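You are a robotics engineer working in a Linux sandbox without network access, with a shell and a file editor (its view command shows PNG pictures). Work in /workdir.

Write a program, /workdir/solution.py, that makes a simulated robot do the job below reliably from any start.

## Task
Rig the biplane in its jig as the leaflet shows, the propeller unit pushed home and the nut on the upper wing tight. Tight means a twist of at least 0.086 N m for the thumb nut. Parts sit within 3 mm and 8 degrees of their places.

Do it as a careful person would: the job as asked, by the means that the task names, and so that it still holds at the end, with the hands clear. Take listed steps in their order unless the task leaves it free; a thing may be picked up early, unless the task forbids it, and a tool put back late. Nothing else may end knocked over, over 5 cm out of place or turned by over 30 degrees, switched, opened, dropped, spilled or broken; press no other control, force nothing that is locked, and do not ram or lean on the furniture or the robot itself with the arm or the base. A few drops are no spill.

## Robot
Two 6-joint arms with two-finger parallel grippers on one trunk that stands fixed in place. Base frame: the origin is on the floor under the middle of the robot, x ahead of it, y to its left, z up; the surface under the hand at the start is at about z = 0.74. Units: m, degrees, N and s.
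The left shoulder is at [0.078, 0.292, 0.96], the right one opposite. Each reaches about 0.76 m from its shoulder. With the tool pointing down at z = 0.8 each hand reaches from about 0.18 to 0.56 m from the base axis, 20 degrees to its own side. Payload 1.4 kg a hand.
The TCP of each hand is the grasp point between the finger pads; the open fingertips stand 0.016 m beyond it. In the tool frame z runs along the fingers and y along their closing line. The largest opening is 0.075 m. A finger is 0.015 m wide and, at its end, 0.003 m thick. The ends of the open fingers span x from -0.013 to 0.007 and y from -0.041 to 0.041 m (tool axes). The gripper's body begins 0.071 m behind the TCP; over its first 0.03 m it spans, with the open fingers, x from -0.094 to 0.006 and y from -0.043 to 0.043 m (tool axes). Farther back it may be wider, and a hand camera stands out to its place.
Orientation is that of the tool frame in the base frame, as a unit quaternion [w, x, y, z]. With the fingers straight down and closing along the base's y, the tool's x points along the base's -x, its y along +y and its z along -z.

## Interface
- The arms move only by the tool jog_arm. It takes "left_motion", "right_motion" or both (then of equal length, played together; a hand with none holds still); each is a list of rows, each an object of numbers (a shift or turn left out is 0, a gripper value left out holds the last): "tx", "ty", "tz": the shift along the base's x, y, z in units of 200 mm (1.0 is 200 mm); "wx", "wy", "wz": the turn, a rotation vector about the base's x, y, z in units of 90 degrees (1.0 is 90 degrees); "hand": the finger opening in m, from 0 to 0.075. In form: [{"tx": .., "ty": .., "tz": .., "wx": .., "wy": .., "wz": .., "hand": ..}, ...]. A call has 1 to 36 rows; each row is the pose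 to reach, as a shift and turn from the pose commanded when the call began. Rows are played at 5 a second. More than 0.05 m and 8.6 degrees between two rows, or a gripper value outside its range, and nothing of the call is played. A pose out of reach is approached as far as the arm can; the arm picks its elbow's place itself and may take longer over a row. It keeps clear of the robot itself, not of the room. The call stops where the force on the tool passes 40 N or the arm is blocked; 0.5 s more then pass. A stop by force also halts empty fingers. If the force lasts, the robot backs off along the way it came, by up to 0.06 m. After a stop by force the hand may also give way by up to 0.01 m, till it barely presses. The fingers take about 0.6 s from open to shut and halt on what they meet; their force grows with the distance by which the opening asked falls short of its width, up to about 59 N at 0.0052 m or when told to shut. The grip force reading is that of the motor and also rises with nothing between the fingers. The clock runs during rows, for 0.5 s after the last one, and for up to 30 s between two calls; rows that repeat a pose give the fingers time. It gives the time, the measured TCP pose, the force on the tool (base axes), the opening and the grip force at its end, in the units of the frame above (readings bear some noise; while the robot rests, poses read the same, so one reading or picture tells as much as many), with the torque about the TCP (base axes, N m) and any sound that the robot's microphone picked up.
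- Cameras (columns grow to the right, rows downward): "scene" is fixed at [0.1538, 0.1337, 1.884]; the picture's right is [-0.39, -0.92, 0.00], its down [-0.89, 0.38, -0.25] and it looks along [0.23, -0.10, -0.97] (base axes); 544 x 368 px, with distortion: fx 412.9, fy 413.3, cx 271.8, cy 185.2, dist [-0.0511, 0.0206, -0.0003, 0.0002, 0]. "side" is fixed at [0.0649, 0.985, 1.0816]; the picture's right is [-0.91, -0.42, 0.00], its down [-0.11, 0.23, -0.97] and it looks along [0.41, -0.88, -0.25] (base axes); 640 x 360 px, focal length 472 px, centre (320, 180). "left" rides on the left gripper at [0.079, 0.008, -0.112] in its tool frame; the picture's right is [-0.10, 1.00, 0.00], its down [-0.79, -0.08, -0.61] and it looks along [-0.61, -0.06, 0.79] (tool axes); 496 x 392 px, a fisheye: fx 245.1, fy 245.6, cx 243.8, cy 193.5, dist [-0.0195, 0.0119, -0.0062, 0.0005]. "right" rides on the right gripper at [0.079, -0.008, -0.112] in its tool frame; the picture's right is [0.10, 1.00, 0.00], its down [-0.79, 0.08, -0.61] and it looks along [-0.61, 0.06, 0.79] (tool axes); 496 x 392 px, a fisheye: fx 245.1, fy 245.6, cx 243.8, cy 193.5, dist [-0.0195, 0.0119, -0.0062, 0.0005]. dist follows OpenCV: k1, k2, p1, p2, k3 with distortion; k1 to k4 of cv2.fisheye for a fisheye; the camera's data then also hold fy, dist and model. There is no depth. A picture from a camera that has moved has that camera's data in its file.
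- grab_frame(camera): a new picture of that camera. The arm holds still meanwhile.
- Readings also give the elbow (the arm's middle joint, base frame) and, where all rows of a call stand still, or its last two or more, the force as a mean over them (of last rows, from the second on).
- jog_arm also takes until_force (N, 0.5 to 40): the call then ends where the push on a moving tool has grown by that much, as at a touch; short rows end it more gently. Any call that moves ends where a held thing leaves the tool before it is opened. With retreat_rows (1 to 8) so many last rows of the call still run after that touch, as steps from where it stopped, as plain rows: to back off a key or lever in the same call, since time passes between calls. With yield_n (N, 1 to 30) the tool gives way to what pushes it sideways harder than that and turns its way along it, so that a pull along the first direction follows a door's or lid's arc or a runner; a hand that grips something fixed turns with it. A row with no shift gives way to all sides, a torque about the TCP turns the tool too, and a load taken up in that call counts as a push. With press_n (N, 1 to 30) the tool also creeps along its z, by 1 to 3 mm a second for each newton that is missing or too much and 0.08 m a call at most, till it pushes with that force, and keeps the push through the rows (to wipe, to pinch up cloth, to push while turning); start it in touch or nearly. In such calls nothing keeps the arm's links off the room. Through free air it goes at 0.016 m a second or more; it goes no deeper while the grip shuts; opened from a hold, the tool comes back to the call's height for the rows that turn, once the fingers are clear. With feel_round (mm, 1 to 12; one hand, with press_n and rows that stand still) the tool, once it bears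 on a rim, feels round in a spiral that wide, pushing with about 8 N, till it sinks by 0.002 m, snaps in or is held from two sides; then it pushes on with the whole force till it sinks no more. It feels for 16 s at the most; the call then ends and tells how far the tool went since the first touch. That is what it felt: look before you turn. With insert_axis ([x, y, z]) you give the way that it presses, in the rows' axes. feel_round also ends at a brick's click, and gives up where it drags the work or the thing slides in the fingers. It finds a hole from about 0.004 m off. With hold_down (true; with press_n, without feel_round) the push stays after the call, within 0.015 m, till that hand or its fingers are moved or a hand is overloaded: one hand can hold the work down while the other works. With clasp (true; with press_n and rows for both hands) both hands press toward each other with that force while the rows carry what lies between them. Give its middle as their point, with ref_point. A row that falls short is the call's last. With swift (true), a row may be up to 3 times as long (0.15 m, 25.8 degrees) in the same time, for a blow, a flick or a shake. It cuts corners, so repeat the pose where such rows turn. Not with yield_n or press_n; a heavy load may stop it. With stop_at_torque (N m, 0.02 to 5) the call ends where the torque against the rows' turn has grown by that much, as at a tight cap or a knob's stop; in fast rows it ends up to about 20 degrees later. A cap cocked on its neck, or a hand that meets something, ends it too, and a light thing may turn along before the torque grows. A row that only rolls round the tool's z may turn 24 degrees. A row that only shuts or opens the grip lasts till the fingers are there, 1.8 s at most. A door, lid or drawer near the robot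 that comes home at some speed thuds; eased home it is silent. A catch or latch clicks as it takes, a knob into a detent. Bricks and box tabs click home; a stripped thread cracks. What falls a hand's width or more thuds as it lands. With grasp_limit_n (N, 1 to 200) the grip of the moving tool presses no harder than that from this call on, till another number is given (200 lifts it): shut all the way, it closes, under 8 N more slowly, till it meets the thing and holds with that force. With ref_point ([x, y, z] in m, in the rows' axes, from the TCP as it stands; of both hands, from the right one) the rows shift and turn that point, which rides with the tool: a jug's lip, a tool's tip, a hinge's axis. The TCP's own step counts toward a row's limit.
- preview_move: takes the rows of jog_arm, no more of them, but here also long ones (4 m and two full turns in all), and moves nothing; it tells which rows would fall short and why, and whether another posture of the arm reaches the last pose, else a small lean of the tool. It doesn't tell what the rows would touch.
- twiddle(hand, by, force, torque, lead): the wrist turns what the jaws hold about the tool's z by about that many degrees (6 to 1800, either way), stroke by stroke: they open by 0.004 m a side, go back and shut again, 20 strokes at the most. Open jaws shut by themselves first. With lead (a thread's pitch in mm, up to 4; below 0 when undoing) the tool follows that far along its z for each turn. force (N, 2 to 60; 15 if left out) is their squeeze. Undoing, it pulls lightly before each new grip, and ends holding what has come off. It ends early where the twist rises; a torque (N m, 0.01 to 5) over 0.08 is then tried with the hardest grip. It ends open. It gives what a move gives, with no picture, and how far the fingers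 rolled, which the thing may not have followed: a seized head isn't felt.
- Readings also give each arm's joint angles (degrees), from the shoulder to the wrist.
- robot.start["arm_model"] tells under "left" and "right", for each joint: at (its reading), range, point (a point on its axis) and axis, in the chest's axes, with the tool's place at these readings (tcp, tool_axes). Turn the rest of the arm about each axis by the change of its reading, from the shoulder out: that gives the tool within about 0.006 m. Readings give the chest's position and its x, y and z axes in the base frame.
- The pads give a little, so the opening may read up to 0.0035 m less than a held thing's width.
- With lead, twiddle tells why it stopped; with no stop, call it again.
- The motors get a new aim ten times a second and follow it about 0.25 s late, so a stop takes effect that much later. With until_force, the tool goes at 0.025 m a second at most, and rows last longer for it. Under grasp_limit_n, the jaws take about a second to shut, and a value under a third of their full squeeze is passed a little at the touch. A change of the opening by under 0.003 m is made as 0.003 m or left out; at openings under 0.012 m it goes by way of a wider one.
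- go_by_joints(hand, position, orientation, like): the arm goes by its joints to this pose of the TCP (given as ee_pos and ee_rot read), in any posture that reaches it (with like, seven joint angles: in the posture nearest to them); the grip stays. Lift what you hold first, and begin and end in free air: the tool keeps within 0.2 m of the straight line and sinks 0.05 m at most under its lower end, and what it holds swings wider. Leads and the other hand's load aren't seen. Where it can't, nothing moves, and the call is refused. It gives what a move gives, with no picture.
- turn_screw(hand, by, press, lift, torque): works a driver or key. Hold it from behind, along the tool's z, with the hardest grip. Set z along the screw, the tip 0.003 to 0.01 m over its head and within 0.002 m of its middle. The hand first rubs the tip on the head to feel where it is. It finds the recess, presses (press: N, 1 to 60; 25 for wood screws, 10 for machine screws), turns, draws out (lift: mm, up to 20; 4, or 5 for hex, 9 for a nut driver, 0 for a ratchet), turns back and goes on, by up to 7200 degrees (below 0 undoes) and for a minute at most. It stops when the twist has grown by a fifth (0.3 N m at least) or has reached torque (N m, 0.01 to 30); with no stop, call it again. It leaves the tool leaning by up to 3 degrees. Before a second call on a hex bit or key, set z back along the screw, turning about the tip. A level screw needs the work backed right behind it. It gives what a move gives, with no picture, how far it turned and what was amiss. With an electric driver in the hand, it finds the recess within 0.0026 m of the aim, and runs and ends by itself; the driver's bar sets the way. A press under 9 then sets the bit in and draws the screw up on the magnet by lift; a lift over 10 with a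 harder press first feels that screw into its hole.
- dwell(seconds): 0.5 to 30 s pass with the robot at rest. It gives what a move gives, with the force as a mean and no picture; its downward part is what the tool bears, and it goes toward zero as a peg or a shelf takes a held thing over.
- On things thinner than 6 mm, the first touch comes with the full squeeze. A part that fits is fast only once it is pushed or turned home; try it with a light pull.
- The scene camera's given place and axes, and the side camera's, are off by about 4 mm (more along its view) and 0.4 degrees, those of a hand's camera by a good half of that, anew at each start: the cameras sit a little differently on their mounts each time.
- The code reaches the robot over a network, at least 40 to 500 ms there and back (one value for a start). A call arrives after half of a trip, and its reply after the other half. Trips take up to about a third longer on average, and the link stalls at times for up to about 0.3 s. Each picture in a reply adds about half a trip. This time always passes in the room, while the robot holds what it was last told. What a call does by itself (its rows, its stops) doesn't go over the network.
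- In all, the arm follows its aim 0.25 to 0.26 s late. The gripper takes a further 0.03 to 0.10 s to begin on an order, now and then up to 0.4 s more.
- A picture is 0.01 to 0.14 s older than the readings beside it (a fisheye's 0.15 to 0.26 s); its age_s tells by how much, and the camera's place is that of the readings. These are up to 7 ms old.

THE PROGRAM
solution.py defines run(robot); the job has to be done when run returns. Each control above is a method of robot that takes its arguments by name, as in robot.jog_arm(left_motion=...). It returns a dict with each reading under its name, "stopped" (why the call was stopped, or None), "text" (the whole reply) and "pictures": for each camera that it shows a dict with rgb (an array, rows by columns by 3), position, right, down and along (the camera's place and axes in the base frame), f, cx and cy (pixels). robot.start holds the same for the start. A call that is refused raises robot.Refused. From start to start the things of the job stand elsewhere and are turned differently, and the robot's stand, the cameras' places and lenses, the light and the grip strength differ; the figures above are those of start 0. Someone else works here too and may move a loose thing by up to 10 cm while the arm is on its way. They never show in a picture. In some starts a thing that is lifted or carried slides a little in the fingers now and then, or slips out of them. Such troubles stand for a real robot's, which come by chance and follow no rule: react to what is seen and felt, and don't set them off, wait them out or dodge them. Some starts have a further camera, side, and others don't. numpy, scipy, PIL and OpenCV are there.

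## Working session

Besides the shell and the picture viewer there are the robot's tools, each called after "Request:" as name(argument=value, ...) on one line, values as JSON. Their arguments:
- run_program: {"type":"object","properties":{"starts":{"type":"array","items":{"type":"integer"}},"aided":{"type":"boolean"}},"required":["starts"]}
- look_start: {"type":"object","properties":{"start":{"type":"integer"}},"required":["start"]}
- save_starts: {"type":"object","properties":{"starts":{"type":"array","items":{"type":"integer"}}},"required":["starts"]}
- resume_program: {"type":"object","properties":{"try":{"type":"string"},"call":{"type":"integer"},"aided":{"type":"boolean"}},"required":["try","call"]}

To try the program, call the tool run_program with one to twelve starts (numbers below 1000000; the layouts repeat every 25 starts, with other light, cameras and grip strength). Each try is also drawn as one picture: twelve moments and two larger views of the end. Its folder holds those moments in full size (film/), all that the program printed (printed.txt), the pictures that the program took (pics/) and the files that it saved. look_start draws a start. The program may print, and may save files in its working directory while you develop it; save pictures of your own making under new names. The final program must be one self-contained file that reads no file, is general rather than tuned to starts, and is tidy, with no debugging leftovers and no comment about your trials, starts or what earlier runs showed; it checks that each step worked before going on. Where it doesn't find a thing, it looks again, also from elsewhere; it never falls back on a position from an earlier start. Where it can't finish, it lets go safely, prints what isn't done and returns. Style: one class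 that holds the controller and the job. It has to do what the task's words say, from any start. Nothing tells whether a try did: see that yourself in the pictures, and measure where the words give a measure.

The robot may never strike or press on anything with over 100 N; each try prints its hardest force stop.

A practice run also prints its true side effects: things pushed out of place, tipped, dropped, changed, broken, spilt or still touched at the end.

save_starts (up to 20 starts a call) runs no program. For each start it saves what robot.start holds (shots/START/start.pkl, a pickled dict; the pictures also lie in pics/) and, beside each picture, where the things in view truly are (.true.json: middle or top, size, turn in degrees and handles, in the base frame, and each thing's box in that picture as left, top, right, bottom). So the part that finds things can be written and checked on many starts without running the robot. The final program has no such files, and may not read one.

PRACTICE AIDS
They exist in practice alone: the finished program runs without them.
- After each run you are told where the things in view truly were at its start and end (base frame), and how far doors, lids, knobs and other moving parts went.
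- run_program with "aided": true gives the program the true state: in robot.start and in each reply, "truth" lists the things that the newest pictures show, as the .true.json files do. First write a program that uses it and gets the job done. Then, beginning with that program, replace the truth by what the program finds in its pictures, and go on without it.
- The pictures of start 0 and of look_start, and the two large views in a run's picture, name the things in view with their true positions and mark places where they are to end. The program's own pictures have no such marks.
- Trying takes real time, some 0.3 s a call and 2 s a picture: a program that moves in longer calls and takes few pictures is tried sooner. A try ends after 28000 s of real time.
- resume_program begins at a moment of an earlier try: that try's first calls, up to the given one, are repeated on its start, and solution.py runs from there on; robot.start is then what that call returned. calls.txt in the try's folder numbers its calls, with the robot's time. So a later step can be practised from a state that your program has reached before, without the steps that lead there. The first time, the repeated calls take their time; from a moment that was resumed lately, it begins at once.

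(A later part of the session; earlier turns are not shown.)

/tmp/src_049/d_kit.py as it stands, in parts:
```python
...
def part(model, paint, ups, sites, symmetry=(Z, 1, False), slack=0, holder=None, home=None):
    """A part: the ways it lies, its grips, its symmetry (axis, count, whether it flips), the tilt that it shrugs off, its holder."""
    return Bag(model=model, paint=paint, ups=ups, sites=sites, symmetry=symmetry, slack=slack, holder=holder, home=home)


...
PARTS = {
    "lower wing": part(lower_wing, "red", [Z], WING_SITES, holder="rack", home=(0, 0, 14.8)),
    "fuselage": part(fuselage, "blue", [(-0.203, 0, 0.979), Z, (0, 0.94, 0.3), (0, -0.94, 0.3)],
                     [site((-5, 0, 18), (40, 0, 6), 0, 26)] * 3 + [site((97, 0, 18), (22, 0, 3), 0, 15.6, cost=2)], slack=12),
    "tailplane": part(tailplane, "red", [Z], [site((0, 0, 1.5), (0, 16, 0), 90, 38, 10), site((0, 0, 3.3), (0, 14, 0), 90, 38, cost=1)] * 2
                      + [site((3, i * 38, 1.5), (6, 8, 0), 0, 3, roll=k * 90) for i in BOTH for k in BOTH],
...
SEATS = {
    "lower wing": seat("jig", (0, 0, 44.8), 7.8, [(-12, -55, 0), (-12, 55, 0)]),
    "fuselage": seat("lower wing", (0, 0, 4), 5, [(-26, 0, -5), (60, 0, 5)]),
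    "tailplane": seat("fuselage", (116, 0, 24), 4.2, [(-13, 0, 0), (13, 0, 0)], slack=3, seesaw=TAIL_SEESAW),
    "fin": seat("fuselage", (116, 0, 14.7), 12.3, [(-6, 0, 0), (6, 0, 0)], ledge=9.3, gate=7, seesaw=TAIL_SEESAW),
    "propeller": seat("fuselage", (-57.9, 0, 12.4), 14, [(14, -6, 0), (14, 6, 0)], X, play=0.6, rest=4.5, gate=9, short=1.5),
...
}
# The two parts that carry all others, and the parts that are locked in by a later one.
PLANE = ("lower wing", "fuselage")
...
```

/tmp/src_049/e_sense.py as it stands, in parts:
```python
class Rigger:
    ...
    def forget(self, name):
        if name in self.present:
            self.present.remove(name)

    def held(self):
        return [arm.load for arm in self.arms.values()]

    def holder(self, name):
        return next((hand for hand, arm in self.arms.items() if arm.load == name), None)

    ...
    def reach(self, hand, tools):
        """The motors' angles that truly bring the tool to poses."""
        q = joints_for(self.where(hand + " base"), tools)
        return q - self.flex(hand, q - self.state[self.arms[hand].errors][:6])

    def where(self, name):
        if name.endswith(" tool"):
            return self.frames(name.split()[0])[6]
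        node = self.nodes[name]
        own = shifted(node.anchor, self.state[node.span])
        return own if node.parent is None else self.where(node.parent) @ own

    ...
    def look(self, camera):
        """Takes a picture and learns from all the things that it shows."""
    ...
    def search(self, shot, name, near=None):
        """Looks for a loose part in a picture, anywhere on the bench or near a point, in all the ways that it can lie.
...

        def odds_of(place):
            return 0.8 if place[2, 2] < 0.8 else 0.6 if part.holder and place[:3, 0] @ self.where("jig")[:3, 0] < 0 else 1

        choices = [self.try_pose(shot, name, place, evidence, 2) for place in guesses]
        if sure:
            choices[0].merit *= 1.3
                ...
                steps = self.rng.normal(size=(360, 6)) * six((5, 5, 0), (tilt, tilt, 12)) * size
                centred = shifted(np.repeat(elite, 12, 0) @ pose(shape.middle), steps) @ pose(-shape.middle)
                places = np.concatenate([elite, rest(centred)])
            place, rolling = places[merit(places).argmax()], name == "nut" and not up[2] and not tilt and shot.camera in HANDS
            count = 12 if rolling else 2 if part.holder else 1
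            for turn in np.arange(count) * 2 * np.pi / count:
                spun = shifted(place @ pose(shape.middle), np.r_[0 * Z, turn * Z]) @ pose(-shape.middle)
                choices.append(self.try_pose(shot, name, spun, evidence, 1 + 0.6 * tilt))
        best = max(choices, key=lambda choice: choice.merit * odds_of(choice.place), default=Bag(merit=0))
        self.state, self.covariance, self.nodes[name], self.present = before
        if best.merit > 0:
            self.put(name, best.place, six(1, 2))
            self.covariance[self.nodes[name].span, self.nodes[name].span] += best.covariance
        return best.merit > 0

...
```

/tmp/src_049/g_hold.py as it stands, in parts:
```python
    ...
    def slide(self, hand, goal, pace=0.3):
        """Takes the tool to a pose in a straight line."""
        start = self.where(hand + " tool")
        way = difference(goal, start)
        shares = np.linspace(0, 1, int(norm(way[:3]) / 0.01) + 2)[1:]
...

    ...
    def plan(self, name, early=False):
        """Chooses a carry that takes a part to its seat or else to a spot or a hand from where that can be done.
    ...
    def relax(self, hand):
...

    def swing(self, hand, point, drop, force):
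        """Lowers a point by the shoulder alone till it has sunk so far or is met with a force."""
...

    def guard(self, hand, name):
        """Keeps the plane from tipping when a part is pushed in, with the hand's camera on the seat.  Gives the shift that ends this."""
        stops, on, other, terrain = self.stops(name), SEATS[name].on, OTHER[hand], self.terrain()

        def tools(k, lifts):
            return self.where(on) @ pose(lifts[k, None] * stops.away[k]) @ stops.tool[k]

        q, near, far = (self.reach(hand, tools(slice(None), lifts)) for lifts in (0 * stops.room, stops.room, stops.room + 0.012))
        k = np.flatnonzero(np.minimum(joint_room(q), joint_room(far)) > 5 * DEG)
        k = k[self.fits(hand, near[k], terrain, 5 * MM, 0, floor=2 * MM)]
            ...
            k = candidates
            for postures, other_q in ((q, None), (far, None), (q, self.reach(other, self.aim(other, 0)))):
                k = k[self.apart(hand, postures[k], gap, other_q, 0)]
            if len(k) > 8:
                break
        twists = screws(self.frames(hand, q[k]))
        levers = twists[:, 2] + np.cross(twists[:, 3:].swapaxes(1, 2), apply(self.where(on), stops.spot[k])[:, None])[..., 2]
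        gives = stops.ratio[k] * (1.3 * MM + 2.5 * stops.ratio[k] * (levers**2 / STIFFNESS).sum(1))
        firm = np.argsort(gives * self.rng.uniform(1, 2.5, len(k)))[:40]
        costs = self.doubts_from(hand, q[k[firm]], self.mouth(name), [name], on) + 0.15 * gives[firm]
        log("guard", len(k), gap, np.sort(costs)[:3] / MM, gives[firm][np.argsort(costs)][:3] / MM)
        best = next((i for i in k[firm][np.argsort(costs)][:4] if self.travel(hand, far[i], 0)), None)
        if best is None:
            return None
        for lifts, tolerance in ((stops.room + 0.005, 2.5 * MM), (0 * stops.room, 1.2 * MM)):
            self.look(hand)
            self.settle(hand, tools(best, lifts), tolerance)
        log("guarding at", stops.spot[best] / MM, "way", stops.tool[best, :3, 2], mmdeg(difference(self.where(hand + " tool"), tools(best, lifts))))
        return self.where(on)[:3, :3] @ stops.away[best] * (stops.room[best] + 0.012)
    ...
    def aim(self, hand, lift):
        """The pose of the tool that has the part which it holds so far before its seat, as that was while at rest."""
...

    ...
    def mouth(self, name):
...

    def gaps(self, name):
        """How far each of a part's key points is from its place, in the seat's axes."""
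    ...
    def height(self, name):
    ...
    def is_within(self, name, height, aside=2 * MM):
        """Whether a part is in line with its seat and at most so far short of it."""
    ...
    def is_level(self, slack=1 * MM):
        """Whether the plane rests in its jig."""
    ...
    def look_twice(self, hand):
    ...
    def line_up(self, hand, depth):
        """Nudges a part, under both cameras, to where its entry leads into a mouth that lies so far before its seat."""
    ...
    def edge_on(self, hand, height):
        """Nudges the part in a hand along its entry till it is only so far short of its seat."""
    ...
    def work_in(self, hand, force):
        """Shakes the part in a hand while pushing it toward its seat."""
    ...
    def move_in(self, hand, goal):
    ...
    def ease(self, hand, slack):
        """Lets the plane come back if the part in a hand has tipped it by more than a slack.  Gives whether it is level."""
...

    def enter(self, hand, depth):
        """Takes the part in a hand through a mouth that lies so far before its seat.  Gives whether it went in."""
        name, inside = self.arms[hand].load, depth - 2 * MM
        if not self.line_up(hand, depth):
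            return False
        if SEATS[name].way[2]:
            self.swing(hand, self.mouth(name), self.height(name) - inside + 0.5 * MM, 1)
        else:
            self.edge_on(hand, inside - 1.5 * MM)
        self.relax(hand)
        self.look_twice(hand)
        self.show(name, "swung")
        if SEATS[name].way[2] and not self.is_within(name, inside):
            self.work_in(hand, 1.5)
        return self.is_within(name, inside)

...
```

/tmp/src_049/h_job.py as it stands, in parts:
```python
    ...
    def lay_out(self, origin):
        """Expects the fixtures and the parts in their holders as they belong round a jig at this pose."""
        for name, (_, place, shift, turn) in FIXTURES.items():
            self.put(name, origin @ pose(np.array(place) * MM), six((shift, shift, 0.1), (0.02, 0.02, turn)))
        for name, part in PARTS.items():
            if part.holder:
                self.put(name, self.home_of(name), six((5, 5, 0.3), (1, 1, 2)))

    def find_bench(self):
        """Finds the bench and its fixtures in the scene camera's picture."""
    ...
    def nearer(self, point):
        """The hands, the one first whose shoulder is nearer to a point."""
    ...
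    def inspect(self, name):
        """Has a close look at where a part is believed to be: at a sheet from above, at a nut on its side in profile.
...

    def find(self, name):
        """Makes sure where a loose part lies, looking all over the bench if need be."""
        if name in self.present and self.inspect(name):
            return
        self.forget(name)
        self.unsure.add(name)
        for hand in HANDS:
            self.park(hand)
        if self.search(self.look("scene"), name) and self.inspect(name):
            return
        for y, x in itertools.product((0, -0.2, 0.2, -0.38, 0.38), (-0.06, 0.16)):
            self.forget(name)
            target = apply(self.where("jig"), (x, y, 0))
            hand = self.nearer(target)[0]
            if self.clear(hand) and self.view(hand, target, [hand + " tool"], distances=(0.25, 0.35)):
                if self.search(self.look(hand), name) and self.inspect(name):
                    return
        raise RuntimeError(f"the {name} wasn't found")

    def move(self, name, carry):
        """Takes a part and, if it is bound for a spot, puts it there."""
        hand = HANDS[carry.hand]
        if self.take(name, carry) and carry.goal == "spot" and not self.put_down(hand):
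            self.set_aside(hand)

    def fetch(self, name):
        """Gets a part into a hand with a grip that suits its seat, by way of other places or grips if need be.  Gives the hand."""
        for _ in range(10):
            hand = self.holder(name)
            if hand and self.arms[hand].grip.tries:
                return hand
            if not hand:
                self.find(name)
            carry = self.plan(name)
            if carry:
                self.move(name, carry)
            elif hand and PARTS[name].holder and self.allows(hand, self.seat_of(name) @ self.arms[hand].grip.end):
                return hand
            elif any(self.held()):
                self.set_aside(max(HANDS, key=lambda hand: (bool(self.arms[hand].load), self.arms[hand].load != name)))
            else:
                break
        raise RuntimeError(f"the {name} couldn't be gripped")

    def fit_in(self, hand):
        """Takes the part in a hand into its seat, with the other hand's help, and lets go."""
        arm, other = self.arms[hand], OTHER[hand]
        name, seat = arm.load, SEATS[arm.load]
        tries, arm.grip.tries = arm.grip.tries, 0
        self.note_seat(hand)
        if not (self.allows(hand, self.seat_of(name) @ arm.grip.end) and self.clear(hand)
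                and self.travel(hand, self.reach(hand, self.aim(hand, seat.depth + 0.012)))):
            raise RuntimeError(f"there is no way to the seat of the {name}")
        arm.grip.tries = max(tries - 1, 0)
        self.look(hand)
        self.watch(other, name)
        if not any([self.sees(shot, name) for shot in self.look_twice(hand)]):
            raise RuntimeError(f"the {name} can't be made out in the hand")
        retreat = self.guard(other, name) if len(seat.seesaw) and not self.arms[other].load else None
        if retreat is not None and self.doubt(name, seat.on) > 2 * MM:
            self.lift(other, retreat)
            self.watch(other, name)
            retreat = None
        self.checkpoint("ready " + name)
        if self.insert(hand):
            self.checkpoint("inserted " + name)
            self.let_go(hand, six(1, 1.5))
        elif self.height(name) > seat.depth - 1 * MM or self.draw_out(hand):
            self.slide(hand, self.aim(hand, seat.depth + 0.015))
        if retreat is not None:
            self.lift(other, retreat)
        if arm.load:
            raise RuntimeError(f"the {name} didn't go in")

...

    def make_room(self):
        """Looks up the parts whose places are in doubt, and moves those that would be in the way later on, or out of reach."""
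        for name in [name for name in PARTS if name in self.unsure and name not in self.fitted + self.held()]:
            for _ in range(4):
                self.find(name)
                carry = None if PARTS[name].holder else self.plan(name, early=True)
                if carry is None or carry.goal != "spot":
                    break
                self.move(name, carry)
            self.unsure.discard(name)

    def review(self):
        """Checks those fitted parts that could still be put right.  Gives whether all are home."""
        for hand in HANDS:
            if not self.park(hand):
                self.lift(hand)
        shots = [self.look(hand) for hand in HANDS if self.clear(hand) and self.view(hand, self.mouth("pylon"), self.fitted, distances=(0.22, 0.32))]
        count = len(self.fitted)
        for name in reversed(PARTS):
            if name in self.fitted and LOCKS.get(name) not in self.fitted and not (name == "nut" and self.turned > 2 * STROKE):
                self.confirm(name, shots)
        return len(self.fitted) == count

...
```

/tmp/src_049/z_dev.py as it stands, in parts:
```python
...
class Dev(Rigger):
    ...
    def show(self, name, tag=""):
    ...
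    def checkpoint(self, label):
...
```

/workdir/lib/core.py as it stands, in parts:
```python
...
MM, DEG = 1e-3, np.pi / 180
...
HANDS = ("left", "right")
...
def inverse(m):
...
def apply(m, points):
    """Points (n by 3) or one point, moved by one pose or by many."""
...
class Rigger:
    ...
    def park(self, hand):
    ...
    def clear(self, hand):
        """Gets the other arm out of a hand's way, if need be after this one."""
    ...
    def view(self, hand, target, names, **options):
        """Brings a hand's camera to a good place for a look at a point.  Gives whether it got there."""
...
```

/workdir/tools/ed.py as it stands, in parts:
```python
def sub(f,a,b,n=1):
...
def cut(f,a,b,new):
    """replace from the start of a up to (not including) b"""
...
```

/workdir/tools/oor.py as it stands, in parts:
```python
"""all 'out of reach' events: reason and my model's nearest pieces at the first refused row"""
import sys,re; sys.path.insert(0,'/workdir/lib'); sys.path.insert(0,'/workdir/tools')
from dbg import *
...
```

```bash
cd /workdir; grep -n "def bench" -A8 src/b_models.py; grep -n "def room" -A8 src/b_models.py; grep -h "^\[3\] search" runs/049_start700/log.txt; for r in runs/049_start* runs/048_start*; do echo "$r $(grep '^\[3\] search' $r/log.txt | awk '{printf "%s:%s(%s %s) ", $3,$5,$6 $7,$8}') | $(grep -c 'inspect .* False' $r/log.txt)"; done; sed -n 145,185p src/z_dev.py
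```

```text
51:def bench():
52-    return [box(-150, 332, -469, 488.6, -25, 0, "green")]
53-
54-
55-def jig():
56-    plate, top, post, thick, wide, notch, ears = 8.6, 44.8, 80, 3, 16, 58.4, 63.5
57-    solids = [box(-68, 135.7, -110, 110, 0, plate, "mdf"),
58-              box(post - thick, post + thick, -wide, wide, plate, notch, "mdf", "burnt", 0)]
59-    for k in BOTH:
45:def room():
46-    """The robot's stand, mast and shoulders, with the berth that its controller gives them, and a floor for the hands."""
47-    return [box(-100, 179, -480, 480, 0, 930, "grey"), box(-100, 65, -65, 65, 0, 1900, "grey"), box(-100, 1020, -920, 920, 0, 600, "grey")] + [
48-        rod(60, k * 300, 72, 0, 1060, "grey") for k in BOTH]
49-
50-
51-def bench():
52-    return [box(-150, 332, -469, 488.6, -25, 0, "green")]
53-
[3] search fuselage scene True [  59.51 -139.15   31.46  105.15   11.13    0.15]
[3] search propeller scene True [ -44.62 -363.47   30.62   -0.07   -0.06   -0.02]
[3] search pylon scene True [ 119.6  -165.91   17.04  -13.32  -89.82 -118.32]
[3] search nut scene False
runs/049_start700 fuselage:True([59.51 -139.15) propeller:True([-44.62 -363.47) pylon:True([119.6 -165.91) nut:False( )  | 3
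runs/049_start701 fuselage:True([49.77 -221.89) propeller:True([4.05 -364.94) pylon:True([-101.67-30.11 0.03) nut:True([-105.61-117.56 0.03)  | 0
runs/049_start705 fuselage:True([31.1 34.41) propeller:True([-44.32 -364.56) pylon:True([158.72 -444.26) nut:True([185.18 -382.8)  | 0
runs/049_start706 fuselage:True([96.56 -155.3) propeller:True([-43.96 -364.01) pylon:True([-149.62495.51 6.01) nut:True([229.37 -299.66)  | 1
runs/049_start708 fuselage:True([38.52 -169.35) propeller:True([-43.49 -364.95) pylon:True([-123.42-182.8 0.01) nut:True([-107.03-405.44 0.01)  | 0
runs/049_start709 fuselage:True([42.45 112.09) propeller:True([-44.27 -365.68) pylon:True([150.51 -270.35) nut:True([95.5 -138.81)  | 0
runs/049_start712 fuselage:True([46.37 33.85) propeller:True([-44.53 -364.4) pylon:True([184.58 -247.43) nut:False( )  | 0
runs/049_start713 fuselage:True([-31.35 -17.44) propeller:True([-43.52 -364.73) pylon:True([119.31 -452.97) nut:True([284.48 -253.12)  | 0
runs/049_start718 fuselage:True([-43.19-23.32 32.89) propeller:True([-45.15 -364.51) pylon:True([247.83 -431.58) nut:True([191.8 -176.12)  | 0
runs/049_start720 fuselage:True([-5.7 24.49) propeller:True([-43.87 -364.63) pylon:True([-105.34-44.14 0.01) nut:True([-108.31-87.97 0.01)  | 0
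runs/049_start721 fuselage:True([99.18 -100.41) propeller:True([-43.86 -365.11) pylon:True([-102.46-104.86 0.02) nut:True([158.09 -229.18)  | 1
runs/049_start724 fuselage:True([-86.79-14.45 27.08) propeller:True([17.04 -364.46) pylon:True([5.2 -227.33) nut:True([183.51 -275.18)  | 0
runs/048_start602 fuselage:True([-22.86 -253.07) propeller:True([2.42 -366.85) pylon:True([174.28 -279.76) nut:True([-100.87-72.44 0.01)  | 0
runs/048_start604 fuselage:True([93.53 -74.12) propeller:True([-43.61 -364.16) pylon:True([146.36 -311.16) nut:True([-85.95 -98.02)  | 0
runs/048_start607 fuselage:True([96.18 -82.45) propeller:True([-48.99 -363.61) pylon:True([-129.53-109.91 0.03) nut:True([-101.39-226.02 9.82)  | 1
runs/048_start609 fuselage:True([38.46 111.74) propeller:True([-44.9 -364.57) pylon:True([148.16 -264.81) nut:True([95.1 -138.68)  | 55
runs/048_start611 fuselage:True([-56.76-84.73 26.54) propeller:True([-50.4 -359.73) pylon:True([260.11 -270.53) nut:True([64.16 -290.)  | 0
runs/048_start613 fuselage:True([-32.52 -19.4) propeller:True([-43.45 -364.66) pylon:True([120.02 -451.11) nut:True([286.01 -253.15)  | 60
runs/048_start614 fuselage:True([29.11 -81.53) propeller:True([-44.9 -364.06) pylon:True([256.8 -270.7) nut:True([-15.98 -444.7)  | 0
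runs/048_start615 fuselage:True([103.89-51.9 35.64) propeller:True([-1.61 -366.1) pylon:True([-119.93-160.63 0.) nut:True([-113.61-373.12 0.)  | 0
runs/048_start616 fuselage:True([-11.67 -214.5) propeller:True([-44.04 -365.41) pylon:True([-105.61-107.41 0.02) nut:True([-114.67-398.72 0.02)  | 1
runs/048_start617 fuselage:True([-96.96-93.16 27.25) propeller:True([-44.27 -360.73) pylon:True([-118.22-424.59 0.01) nut:True([112.76 -141.83)  | 0
runs/048_start622 fuselage:True([132.81-92.74 26.31) propeller:True([-44.74 -364.45) pylon:True([-120.65-227.17 0.) nut:True([282.6 -341.93)  | 0
runs/048_start623 fuselage:True([-61.92-71.51 34.75) propeller:True([-43.67 -364.8) pylon:True([-22.03 -234.8) nut:True([12.47 -242.97)  | 0

    def checkpoint(self, label):
        os.makedirs("marks", exist_ok=True)
        pickle.dump(self.memory(), open("marks/%04d.pkl" % Spy.calls, "wb"))
        log("MARK", label, "clock", self.robot.last.get("clock"), "cpu %.0f" % time.process_time(), time.strftime("%H:%M:%S"))


def make(robot, cls):
    robot = Spy(robot)
    if os.path.exists("/workdir/resume.txt"):
        folder, call = open("/workdir/resume.txt").read().split()
        Spy.calls = int(call)
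        robot.start = pickle.load(open("/workdir/runs/%s/start.pkl" % folder, "rb"))
        pickle.dump(robot.start, open("start.pkl", "wb"))
        r = cls(robot)
        vars(r).update(pickle.load(open("/workdir/runs/%s/marks/%04d.pkl" % (folder, int(call)), "rb")))
        return r, True
    pickle.dump(robot.start, open("start.pkl", "wb"))
    return cls(robot), False


def single_thread():
    import ctypes
    cv2.setNumThreads(1)
        lib = ctypes.CDLL(path)
        for name in ("openblas_set_num_threads", "openblas_set_num_threads64_", "scipy_openblas_set_num_threads64_", "scipy_openblas_set_num_threads"):
            if hasattr(lib, name):
                getattr(lib, name)(1)


def run(robot):
    single_thread()
    r, resumed = make(robot, globals().get("Trial", Dev))
    try:
        r.work() if not hasattr(r, "trial") else r.trial(resumed)
    except Exception:
        log(traceback.format_exc())
        print(traceback.format_exc()[-100:])
    r.checkpoint("end")
```

```bash
cd /workdir; cp -r src /tmp/src_049b; cat > /tmp/e50.py <<'EOF'
import sys; sys.path.insert(0,'/workdir/tools')
from ed import *
sub('e_sense.py','''        def odds_of(place):
            return 0.8 if''','''        def odds_of(place):
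            middle, corners = apply(inverse(self.where("bench")) @ place, shape.middle), self.shapes["bench"].corners
            if (np.clip(middle, corners.min(0), corners.max(0)) != middle)[:2].any():
                return 0
            return 0.8 if''')
sub('e_sense.py','''        best = max(choices, key=lambda choice: choice.merit * odds_of(choice.place), default=Bag(merit=0))
''','''        for choice in choices:
            choice.merit *= odds_of(choice.place)
        best = max(choices, key=lambda choice: choice.merit, default=Bag(merit=0))
''')
sub('h_job.py','''        for name, part in PARTS.items():
            if not part.holder:
                self.search(shot, name)
                self.unsure.add(name)
''','''        for name in LOOSE:
            self.search(shot, name)
            self.unsure.add(name)
''')
sub('d_kit.py','''# The two parts that carry all others''','''# The parts that lie about, those first that are easiest to tell by their paint.
LOOSE = ("fuselage", "propeller", "nut", "pylon")
# The two parts that carry all others''')
sub('h_job.py','''        for _ in range(10):
            hand = self.holder(name)
            if hand and self.arms[hand].grip.tries:
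                return hand
            if not hand:
                self.find(name)
''','''        for attempt in range(10):
            hand = self.holder(name)
            if hand and self.arms[hand].grip.tries:
                return hand
            if not hand:
                if name in LOOSE and attempt % 4 == 3:
                    self.forget(name)
                self.find(name)
''')
cut('h_job.py','    def make_room(self):','    def review(self):','''    def make_room(self):
        """Looks up the parts whose places are in doubt, and moves those that would be in the way later on, or out of reach.
        One that isn't found may be hidden by another, and is looked for again when its turn comes."""
        names = [name for name in PARTS if name in self.unsure and name not in self.fitted + self.held()]
        for name in sorted(names, key=self.present.__contains__):
            for _ in range(4):
                carry = self.plan(name, early=True) if self.find(name) and name in LOOSE else None
                if carry is None or carry.goal != "spot":
                    break
                self.move(name, carry)
            self.unsure.discard(name)

''')
cut('h_job.py','    def find(self, name):','    def move(self, name, carry):','''    def find(self, name):
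        """Makes sure where a loose part lies, looking all over the bench if need be.  Gives whether it was found."""
        if name in self.present and self.inspect(name):
            return True
        self.forget(name)
        self.unsure.add(name)
        for hand in HANDS:
            self.park(hand)
        if self.search(self.look("scene"), name) and self.inspect(name):
            return True
        for y, x in itertools.product((0, -0.2, 0.2, -0.38, 0.38), (-0.06, 0.16)):
            self.forget(name)
            target = apply(self.where("jig"), (x, y, 0))
            hand = self.nearer(target)[0]
            if self.clear(hand) and self.view(hand, target, [hand + " tool"], distances=(0.25, 0.35)):
                if self.search(self.look(hand), name) and self.inspect(name):
                    return True
        self.forget(name)
        return False

''')
sub('h_job.py','''                if name in LOOSE and attempt % 4 == 3:
                    self.forget(name)
                self.find(name)
''','''                if name in LOOSE and attempt % 4 == 3:
                    self.forget(name)
                if not self.find(name):
                    raise RuntimeError(f"the {name} wasn't found")
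''')
sub('h_job.py','''        retreat = self.guard(other, name) if len(seat.seesaw) and not self.arms[other].load else None
''','''        most = 3 * MM if seat.ledge and tries % 2 else np.inf
        retreat = self.guard(other, name, most) if len(seat.seesaw) and not self.arms[other].load else None
''')
sub('h_job.py','''        """Takes the part in a hand into its seat, with the other hand's help, and lets go."""''',
'''        """Takes the part in a hand into its seat, with the other hand's help, and lets go.
        Where two mouths have to be met, every other try prefers a good view to a soft guard."""''')
sub('h_job.py','if self.insert(hand):','if self.insert(hand, retreat is None and len(seat.seesaw) > 0):')
sub('g_hold.py','''    def guard(self, hand, name):
        """Keeps the plane from tipping when a part is pushed in, with the hand's camera on the seat.  Gives the shift that ends this."""''',
'''    def guard(self, hand, name, most):
        """Keeps the plane from tipping by more than so much when a part is pushed in, with the hand's camera on the seat.
        Gives the shift that ends this, if it can be done."""''')
sub('g_hold.py','''        firm = np.argsort(gives * self.rng.uniform(1, 2.5, len(k)))[:40]
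''','''        firm = np.argsort(gives * self.rng.uniform(1, 2.5, len(k)))
        firm = firm[gives[firm] < most][:40]
''')
cut('g_hold.py','    def enter(self, hand, depth):',None,'''    def advance(self, hand, depth):
        """Takes the part in a hand gently on through a mouth that lies so far before its seat.  Gives whether it went in."""
        name, inside = self.arms[hand].load, depth - 2 * MM
        if SEATS[name].way[2]:
            self.swing(hand, self.mouth(name), self.height(name) - inside + 0.5 * MM, 1)
        else:
            self.edge_on(hand, inside - 1.5 * MM)
        self.relax(hand)
        self.look_twice(hand)
        self.show(name, "swung")
        if SEATS[name].way[2] and not self.is_within(name, inside):
            self.work_in(hand, 1.5)
        return self.is_within(name, inside)

    def insert(self, hand, tippy):
        """Takes the part in a hand into its seat, more gently if the plane would tip.  Gives whether it is in far enough to be let go."""
        name = self.arms[hand].load
        seat = SEATS[name]
        for attempt in range(6):
            if attempt:
                self.slide(hand, self.aim(hand, seat.depth + 0.007))
            if self.line_up(hand, seat.depth) and self.advance(hand, seat.depth):
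                break
        else:
            return False
        self.checkpoint("entered " + name)
        for force in (0, 2, 0, 3, 0, 3, 0) if seat.way[2] else (0, 0):
            if self.is_within(name, seat.rest) or self.height(name) > seat.depth - 1 * MM or not self.ease(hand, 3.5 * MM):
                break
            perched = seat.ledge and (-self.gaps(name) @ seat.way).max() > seat.ledge - 2.5 * MM
            if perched and force:
                self.move_in(hand, self.aim(hand, seat.ledge + 2 * MM))
                if self.line_up(hand, seat.ledge):
                    self.advance(hand, seat.ledge)
            elif perched and tippy:
                self.advance(hand, seat.ledge - 1 * MM)
            elif force:
                self.work_in(hand, force)
            elif self.is_level():
                self.move_in(hand, self.aim(hand, seat.short - 0.7 * MM))
        self.ease(hand, 1 * MM)
        return self.is_within(name, seat.gate, 3 * MM)
''')
EOF
python3 /tmp/e50.py; grep -n "self.find(\|self.enter(\|\.guard(\|\.insert(" src/*.py; cat src/g_nut.py; ls runs/049_start724/marks; cat build.py; sed -n 1,145p src/z_dev.py | grep -n "def \|class "
```

```text
src/b_models.py:17:    return hull([np.insert(np.array(p, float), axis, h) for h in (a, b) for p in outline], paint, side, axis)
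src/f_move.py:95:        like = np.insert(q / DEG * JOINT_SIGNS[hand] + [0, 0, 90, 0, 90, 0], 2, 0)
src/f_move.py:174:                    vias.insert(1, np.r_[np.mean(vias, 0)[0], home[1:4], np.mean(vias, 0)[4:]] + self.rng.normal(size=6) * 8 * DEG)
src/h_job.py:132:                if not self.find(name):
src/h_job.py:161:        retreat = self.guard(other, name, most) if len(seat.seesaw) and not self.arms[other].load else None
src/h_job.py:167:        if self.insert(hand, retreat is None and len(seat.seesaw) > 0):
src/h_job.py:218:                carry = self.plan(name, early=True) if self.find(name) and name in LOOSE else None

    # ---- the nut

    def stroke(self, hand, tool, posture):
        """Postures that turn the tool clockwise round the stud, to both sides of a pose, by the turret and the wrist alone;
        the other joints stay as in a given posture.  Gives them and how far they make the tool tilt or rise."""
        seat, used = self.seat_of("nut"), [0, 3, 4, 5]
        about = lever(apply(seat, NUT_GRIP))
        goals, weights = seat @ turned(Z, np.linspace(0.5, -0.5, 9) * STROKE) @ tool, np.diag([1, 1, 0.1, 0.005, 0.005, 0.03]) @ about
        path = self.reach(hand, goals)
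        path[:, 3] += (path[:, 1:3] - posture[1:3]).sum(1)
        path[:, 1:3] = posture[1:3]
        for _ in range(4):
            frames = self.frames(hand, path)
            misses = np.array([lever(-place[:3, 3]) @ difference(goal, place) for goal, place in zip(goals, frames[:, 6])])
            path[:, used] += (np.linalg.pinv((weights @ screws(frames))[..., used]) @ (misses @ weights.T)[..., None])[..., 0]
        return path, norm(misses @ about.T * [1, 1, 1, 0.03, 0.03, 0.03]).max()

    def stance(self):
        """Chooses a hand and its pose, relative to the nut's seat, at the middle of the turning strokes."""
        seat, terrain, choices = self.seat_of("nut"), self.terrain("nut"), []
        for hand, lean, side in itertools.product(HANDS, np.arange(10, 50, 4) * DEG, np.arange(-30, 31, 15) * DEG):
            x, y, _ = -apply(inverse(seat), self.arms[hand].base[:3, 3])
            beyond = (NUT_GRIP[2] + THREAD - 2.5 * MM - 8 * MM * np.sin(lean)) / np.cos(lean)
            tool = pose(NUT_GRIP) @ turned(Z, np.arctan2(y, x) + side) @ turned(Y, np.pi - lean) @ pose((1 * MM, 0, beyond - 16 * MM))
            q = self.reach(hand, seat @ turned(Z, np.array([-0.35, 0, 0.35]) * STROKE) @ tool)
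            if joint_room(q).min() > 2 * DEG:
                path, wobble = self.stroke(hand, tool, q.mean(0))
                if joint_room(path).min() > 4 * DEG and self.fits(hand, path, terrain, 4 * MM, NUT_OPENING, False, 0.5 * MM).all():
                    cramp, stretch = max(12 - joint_room(q).min() / DEG, 0), max(-30 - q[:, 2].mean() / DEG, 0)
                    choices.append((wobble + (0.1 * cramp + 0.04 * stretch) * MM, hand, tool, q.mean(0)))
        if not choices:
            raise RuntimeError("the nut is out of reach")
        return min(choices, key=lambda choice: choice[0])[1:]

    def turn_nut(self, hand, tool, squeeze, steps):
        """Gives the nut a stroke or its first steps, bearing down a little so as not to lift the plane by it.
        The fingers slip before the thread is harmed.  Gives the twist met."""
        arm, elbow = self.arms[hand], np.eye(6)[2]
        self.loosen("nut", six(0.3, 0.5))
        if self.belie([self.look(hand)], "nut") or not self.is_home("nut", 2 * MM) or not self.is_level(2 * MM):
            self.lift(hand)
            raise RuntimeError("the nut isn't where it should be")
        seat = self.seat_of("nut")
        for _ in range(6):
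            goal = self.frames(hand, self.stroke(hand, tool, arm.q)[0][0])[6]
            goal[2, 3] = (seat @ tool)[2, 3]
            if self.correct(hand, goal, np.diag([1, 1, 0.55, 0, 0, 0]) @ lever(apply(seat, NUT_GRIP)), 1.3 * MM, (0, 2, 3, 4)):
                break
        self.send(hand, [arm.command] * 6, 0, grasp_limit_n=squeeze)
        path, before = self.stroke(hand, tool, arm.q)[0][:steps + 1], arm.q
        held = arm.width > 0.016 and self.glide(hand, path[1:], push=BEAR_DOWN * elbow) and arm.width > 0.016
        twist = (STIFFNESS * (path[-1] - arm.q)) @ (path[-1] - path[-2]) / (STROKE / 8)
        log("stroke %d twist %.3f" % (squeeze, twist), "width %.1f" % (arm.width / MM), "nut", self.gaps("nut")[0] / MM, "tip", apply(inverse(seat) @ self.where(hand + " tool"), FINGERTIP.mean(0)) / MM)
        self.send(hand, [arm.q + arm.bias + BEAR_DOWN * elbow] * 2, NUT_OPENING)
        self.learn_creep(hand, (arm.q - before) * elbow)
        log("   elbow crept %.2f bias %.2f" % ((arm.q - before)[2] / DEG, arm.friction[0, 2] / DEG))
        if not held:
            self.lift(hand)
            raise RuntimeError("the fingers lost the nut")
        self.glide(hand, path[-2::-1])
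        return twist

    def tighten(self):
        """Runs the nut down its stud, and then gives it short, firm strokes till some have met much more twist than the first ones."""
        hand, tool, posture = self.stance()
        log("stance", hand, posture / DEG)
        if not self.clear(hand) or not self.travel(hand, self.reach(hand, pose(0.03 * Z) @ self.frames(hand, self.stroke(hand, tool, posture)[0][0])[6]), NUT_OPENING):
            raise RuntimeError("there is no way to the nut")
        self.look(hand)
        self.settle(hand, self.frames(hand, self.stroke(hand, tool, posture)[0][0])[6], 1.2 * MM)
        self.checkpoint("stance")
        rise = felt = 0
        for count in range(45):
            firm = self.turned > THREAD_TURN or rise > 0.07
            steps = 3 - count % 2 if firm else 8
            self.twists.append(self.turn_nut(hand, tool, 25 if firm else 17, steps))
            self.turned += steps / 8 * STROKE
            rise = self.twists[-1] - np.median(self.twists[:12])
            felt = firm * (felt + max(rise - 0.04, 0))
            self.tight = felt > 0.4 and self.height("nut") < 1.8 * MM - THREAD
            if self.tight:
                break
        self.lift(hand)
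        if not self.tight:
            raise RuntimeError("the nut isn't tight")

0025.pkl
0103.pkl
0130.pkl
0133.pkl
0137.pkl
0167.pkl
0194.pkl
0197.pkl
0201.pkl
0268.pkl
0302.pkl
0305.pkl
0310.pkl
0341.pkl
0364.pkl
0398.pkl
0418.pkl
0590.pkl
0598.pkl
0622.pkl
0646.pkl
0681.pkl
0737.pkl
0876.pkl
0955.pkl
0978.pkl
0994.pkl
1080.pkl
1104.pkl
1453.pkl
1511.pkl
1580.pkl
1593.pkl
import glob,sys,re
src=''.join(open(f).read() for f in sorted(glob.glob('/workdir/src/[a-x]_*.py')))
clean=''.join(l for l in src.splitlines(True) if not re.match(r'\s+(log|self\.show|self\.checkpoint)\(',l))
open('/workdir/lib/core.py','w').write(clean)
if len(sys.argv)>1 and sys.argv[1]=='final': open('/workdir/solution.py','w').write(clean)
else: open('/workdir/solution.py','w').write(src+open('/workdir/src/z_dev.py').read()+(open(sys.argv[1]).read() if len(sys.argv)>1 else ''))
11:def log(*a):
16:def ypr(m):
20:def mmdeg(v):
24:class Spy:
27:    def __init__(s, robot):
30:    def __getattr__(s, k):
33:        def call(**kw):
54:class Dev(Rigger):
55:    def memory(self):
58:    def snap(self, shot):
64:    def shoot(self, camera):
70:    def look(self, camera, *a, **k):
77:    def search(self, shot, name, *a, **k):
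83:    def settle(self, hand, goal, tolerance):
89:    def travel(self, hand, goal, *a):
96:    def nudge(self, hand, step):
101:    def refit(self, shot, name):
107:    def show(self, name, tag=""):
110:    def plan(self, name, *a, **k):
120:    def take(self, name, carry):
127:    def inspect(self, name):
132:    def put_down(self, hand):
138:    def set_aside(self, hand):
142:    def relative(self, name, reference="jig"):
```

```bash
cd /workdir; cat > /tmp/x50.py <<'EOF'


class Enough(Exception):
    pass


class Trial(Dev):
    began, count = time.time(), 0

    def checkpoint(self, label):
        super().checkpoint(label)
        Trial.count += label == "trouble"
        if label == "fitted fin" or label != "end" and (Trial.count > 3 or time.time() - Trial.began > 1080):
            raise Enough
EOF
python3 build.py /tmp/x50.py; python3 -m py_compile solution.py; python3 tools/lint.py solution.py | grep -v "unused local"; ls resume.txt; sed -n 24,53p src/z_dev.py; sed -n 107,143p src/z_dev.py; nproc
```

```text
unused globals ['json', 'run']
unused methods []
classes ['Rigger', 'Spy', 'Dev', 'Enough', 'Trial'] lines 2746 longest 202
class Spy:
    calls = 0

    def __init__(s, robot):
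        s._r, s.start, s.Refused, s.last = robot, robot.start, robot.Refused, robot.start

    def __getattr__(s, k):
        f = getattr(s._r, k)

        def call(**kw):
            Spy.calls += 1
            if time.time() - T0 > 72 * 60:
                raise TimeoutError("dev cap")
            try:
                reply = f(**kw)
            except s.Refused as e:
                log("REFUSED", k, str(e)[:300])
                raise
            if k != "grab_frame":
                s.last = reply
            if "sound" in reply["text"].lower() or "heard" in reply["text"].lower():
                log("SOUND", [line for line in reply["text"].split("\n") if "sound" in line.lower() or "heard" in line.lower()])
            if reply.get("stopped") or "out of reach" in reply["text"]:
                log("STOP", k, reply["stopped"] or "out of reach")
            with open("replies.pkl", "ab") as g:
                pickle.dump((Spy.calls, k, kw, {a: b for a, b in reply.items() if a != "pictures"}), g)
            return reply
        return call


    def show(self, name, tag=""):
        log("   ", tag, "gaps", (self.gaps(name) / MM).ravel(), "rot", rotvec(inverse(self.seat_of(name)) @ self.where(name)) / DEG, "doubt %.2f" % (self.doubt(name, SEATS[name].on) / MM))

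    def plan(self, name, *a, **k):
        t = time.process_time()
        p = super().plan(name, *a, **k)
        if p is None:
            log("plan", name, "NONE")
        else:
            log("plan", name, HANDS[p.hand], p.goal, "%.1f" % p.total, "lean %.0f %.0f" % tuple(np.degrees(np.arccos(-(m @ p.tool)[2, 2])) for m in (p.start, p.end)),
                "at", p.centre / MM, "%.1fs" % (time.process_time() - t))
        return p

    def take(self, name, carry):
        done = super().take(name, carry)
        hand = HANDS[carry.hand]
        log("take", name, done, "width %.1f" % (self.arms[hand].width / MM), "force", self.robot.last[hand + "_finger_force"],
            "off plan", mmdeg(difference(self.where(name) @ carry.twin @ carry.tool, self.where(hand + " tool"))))
        return done

    def inspect(self, name):
        found = super().inspect(name)
        log("inspect", name, found, *((self.relative(name), "doubt %.1f" % (self.doubt(name) / MM)) if found else ()))
        return found

    def put_down(self, hand):
        name = self.arms[hand].load
        done = super().put_down(hand)
        log("put_down", name, done, self.relative(name))
        return done

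    def set_aside(self, hand):
        log("set_aside", self.arms[hand].load)
        return super().set_aside(hand)

    def relative(self, name, reference="jig"):
        m = inverse(self.where(reference)) @ self.where(name)
2ls: cannot access 'resume.txt': No such file or directory
```

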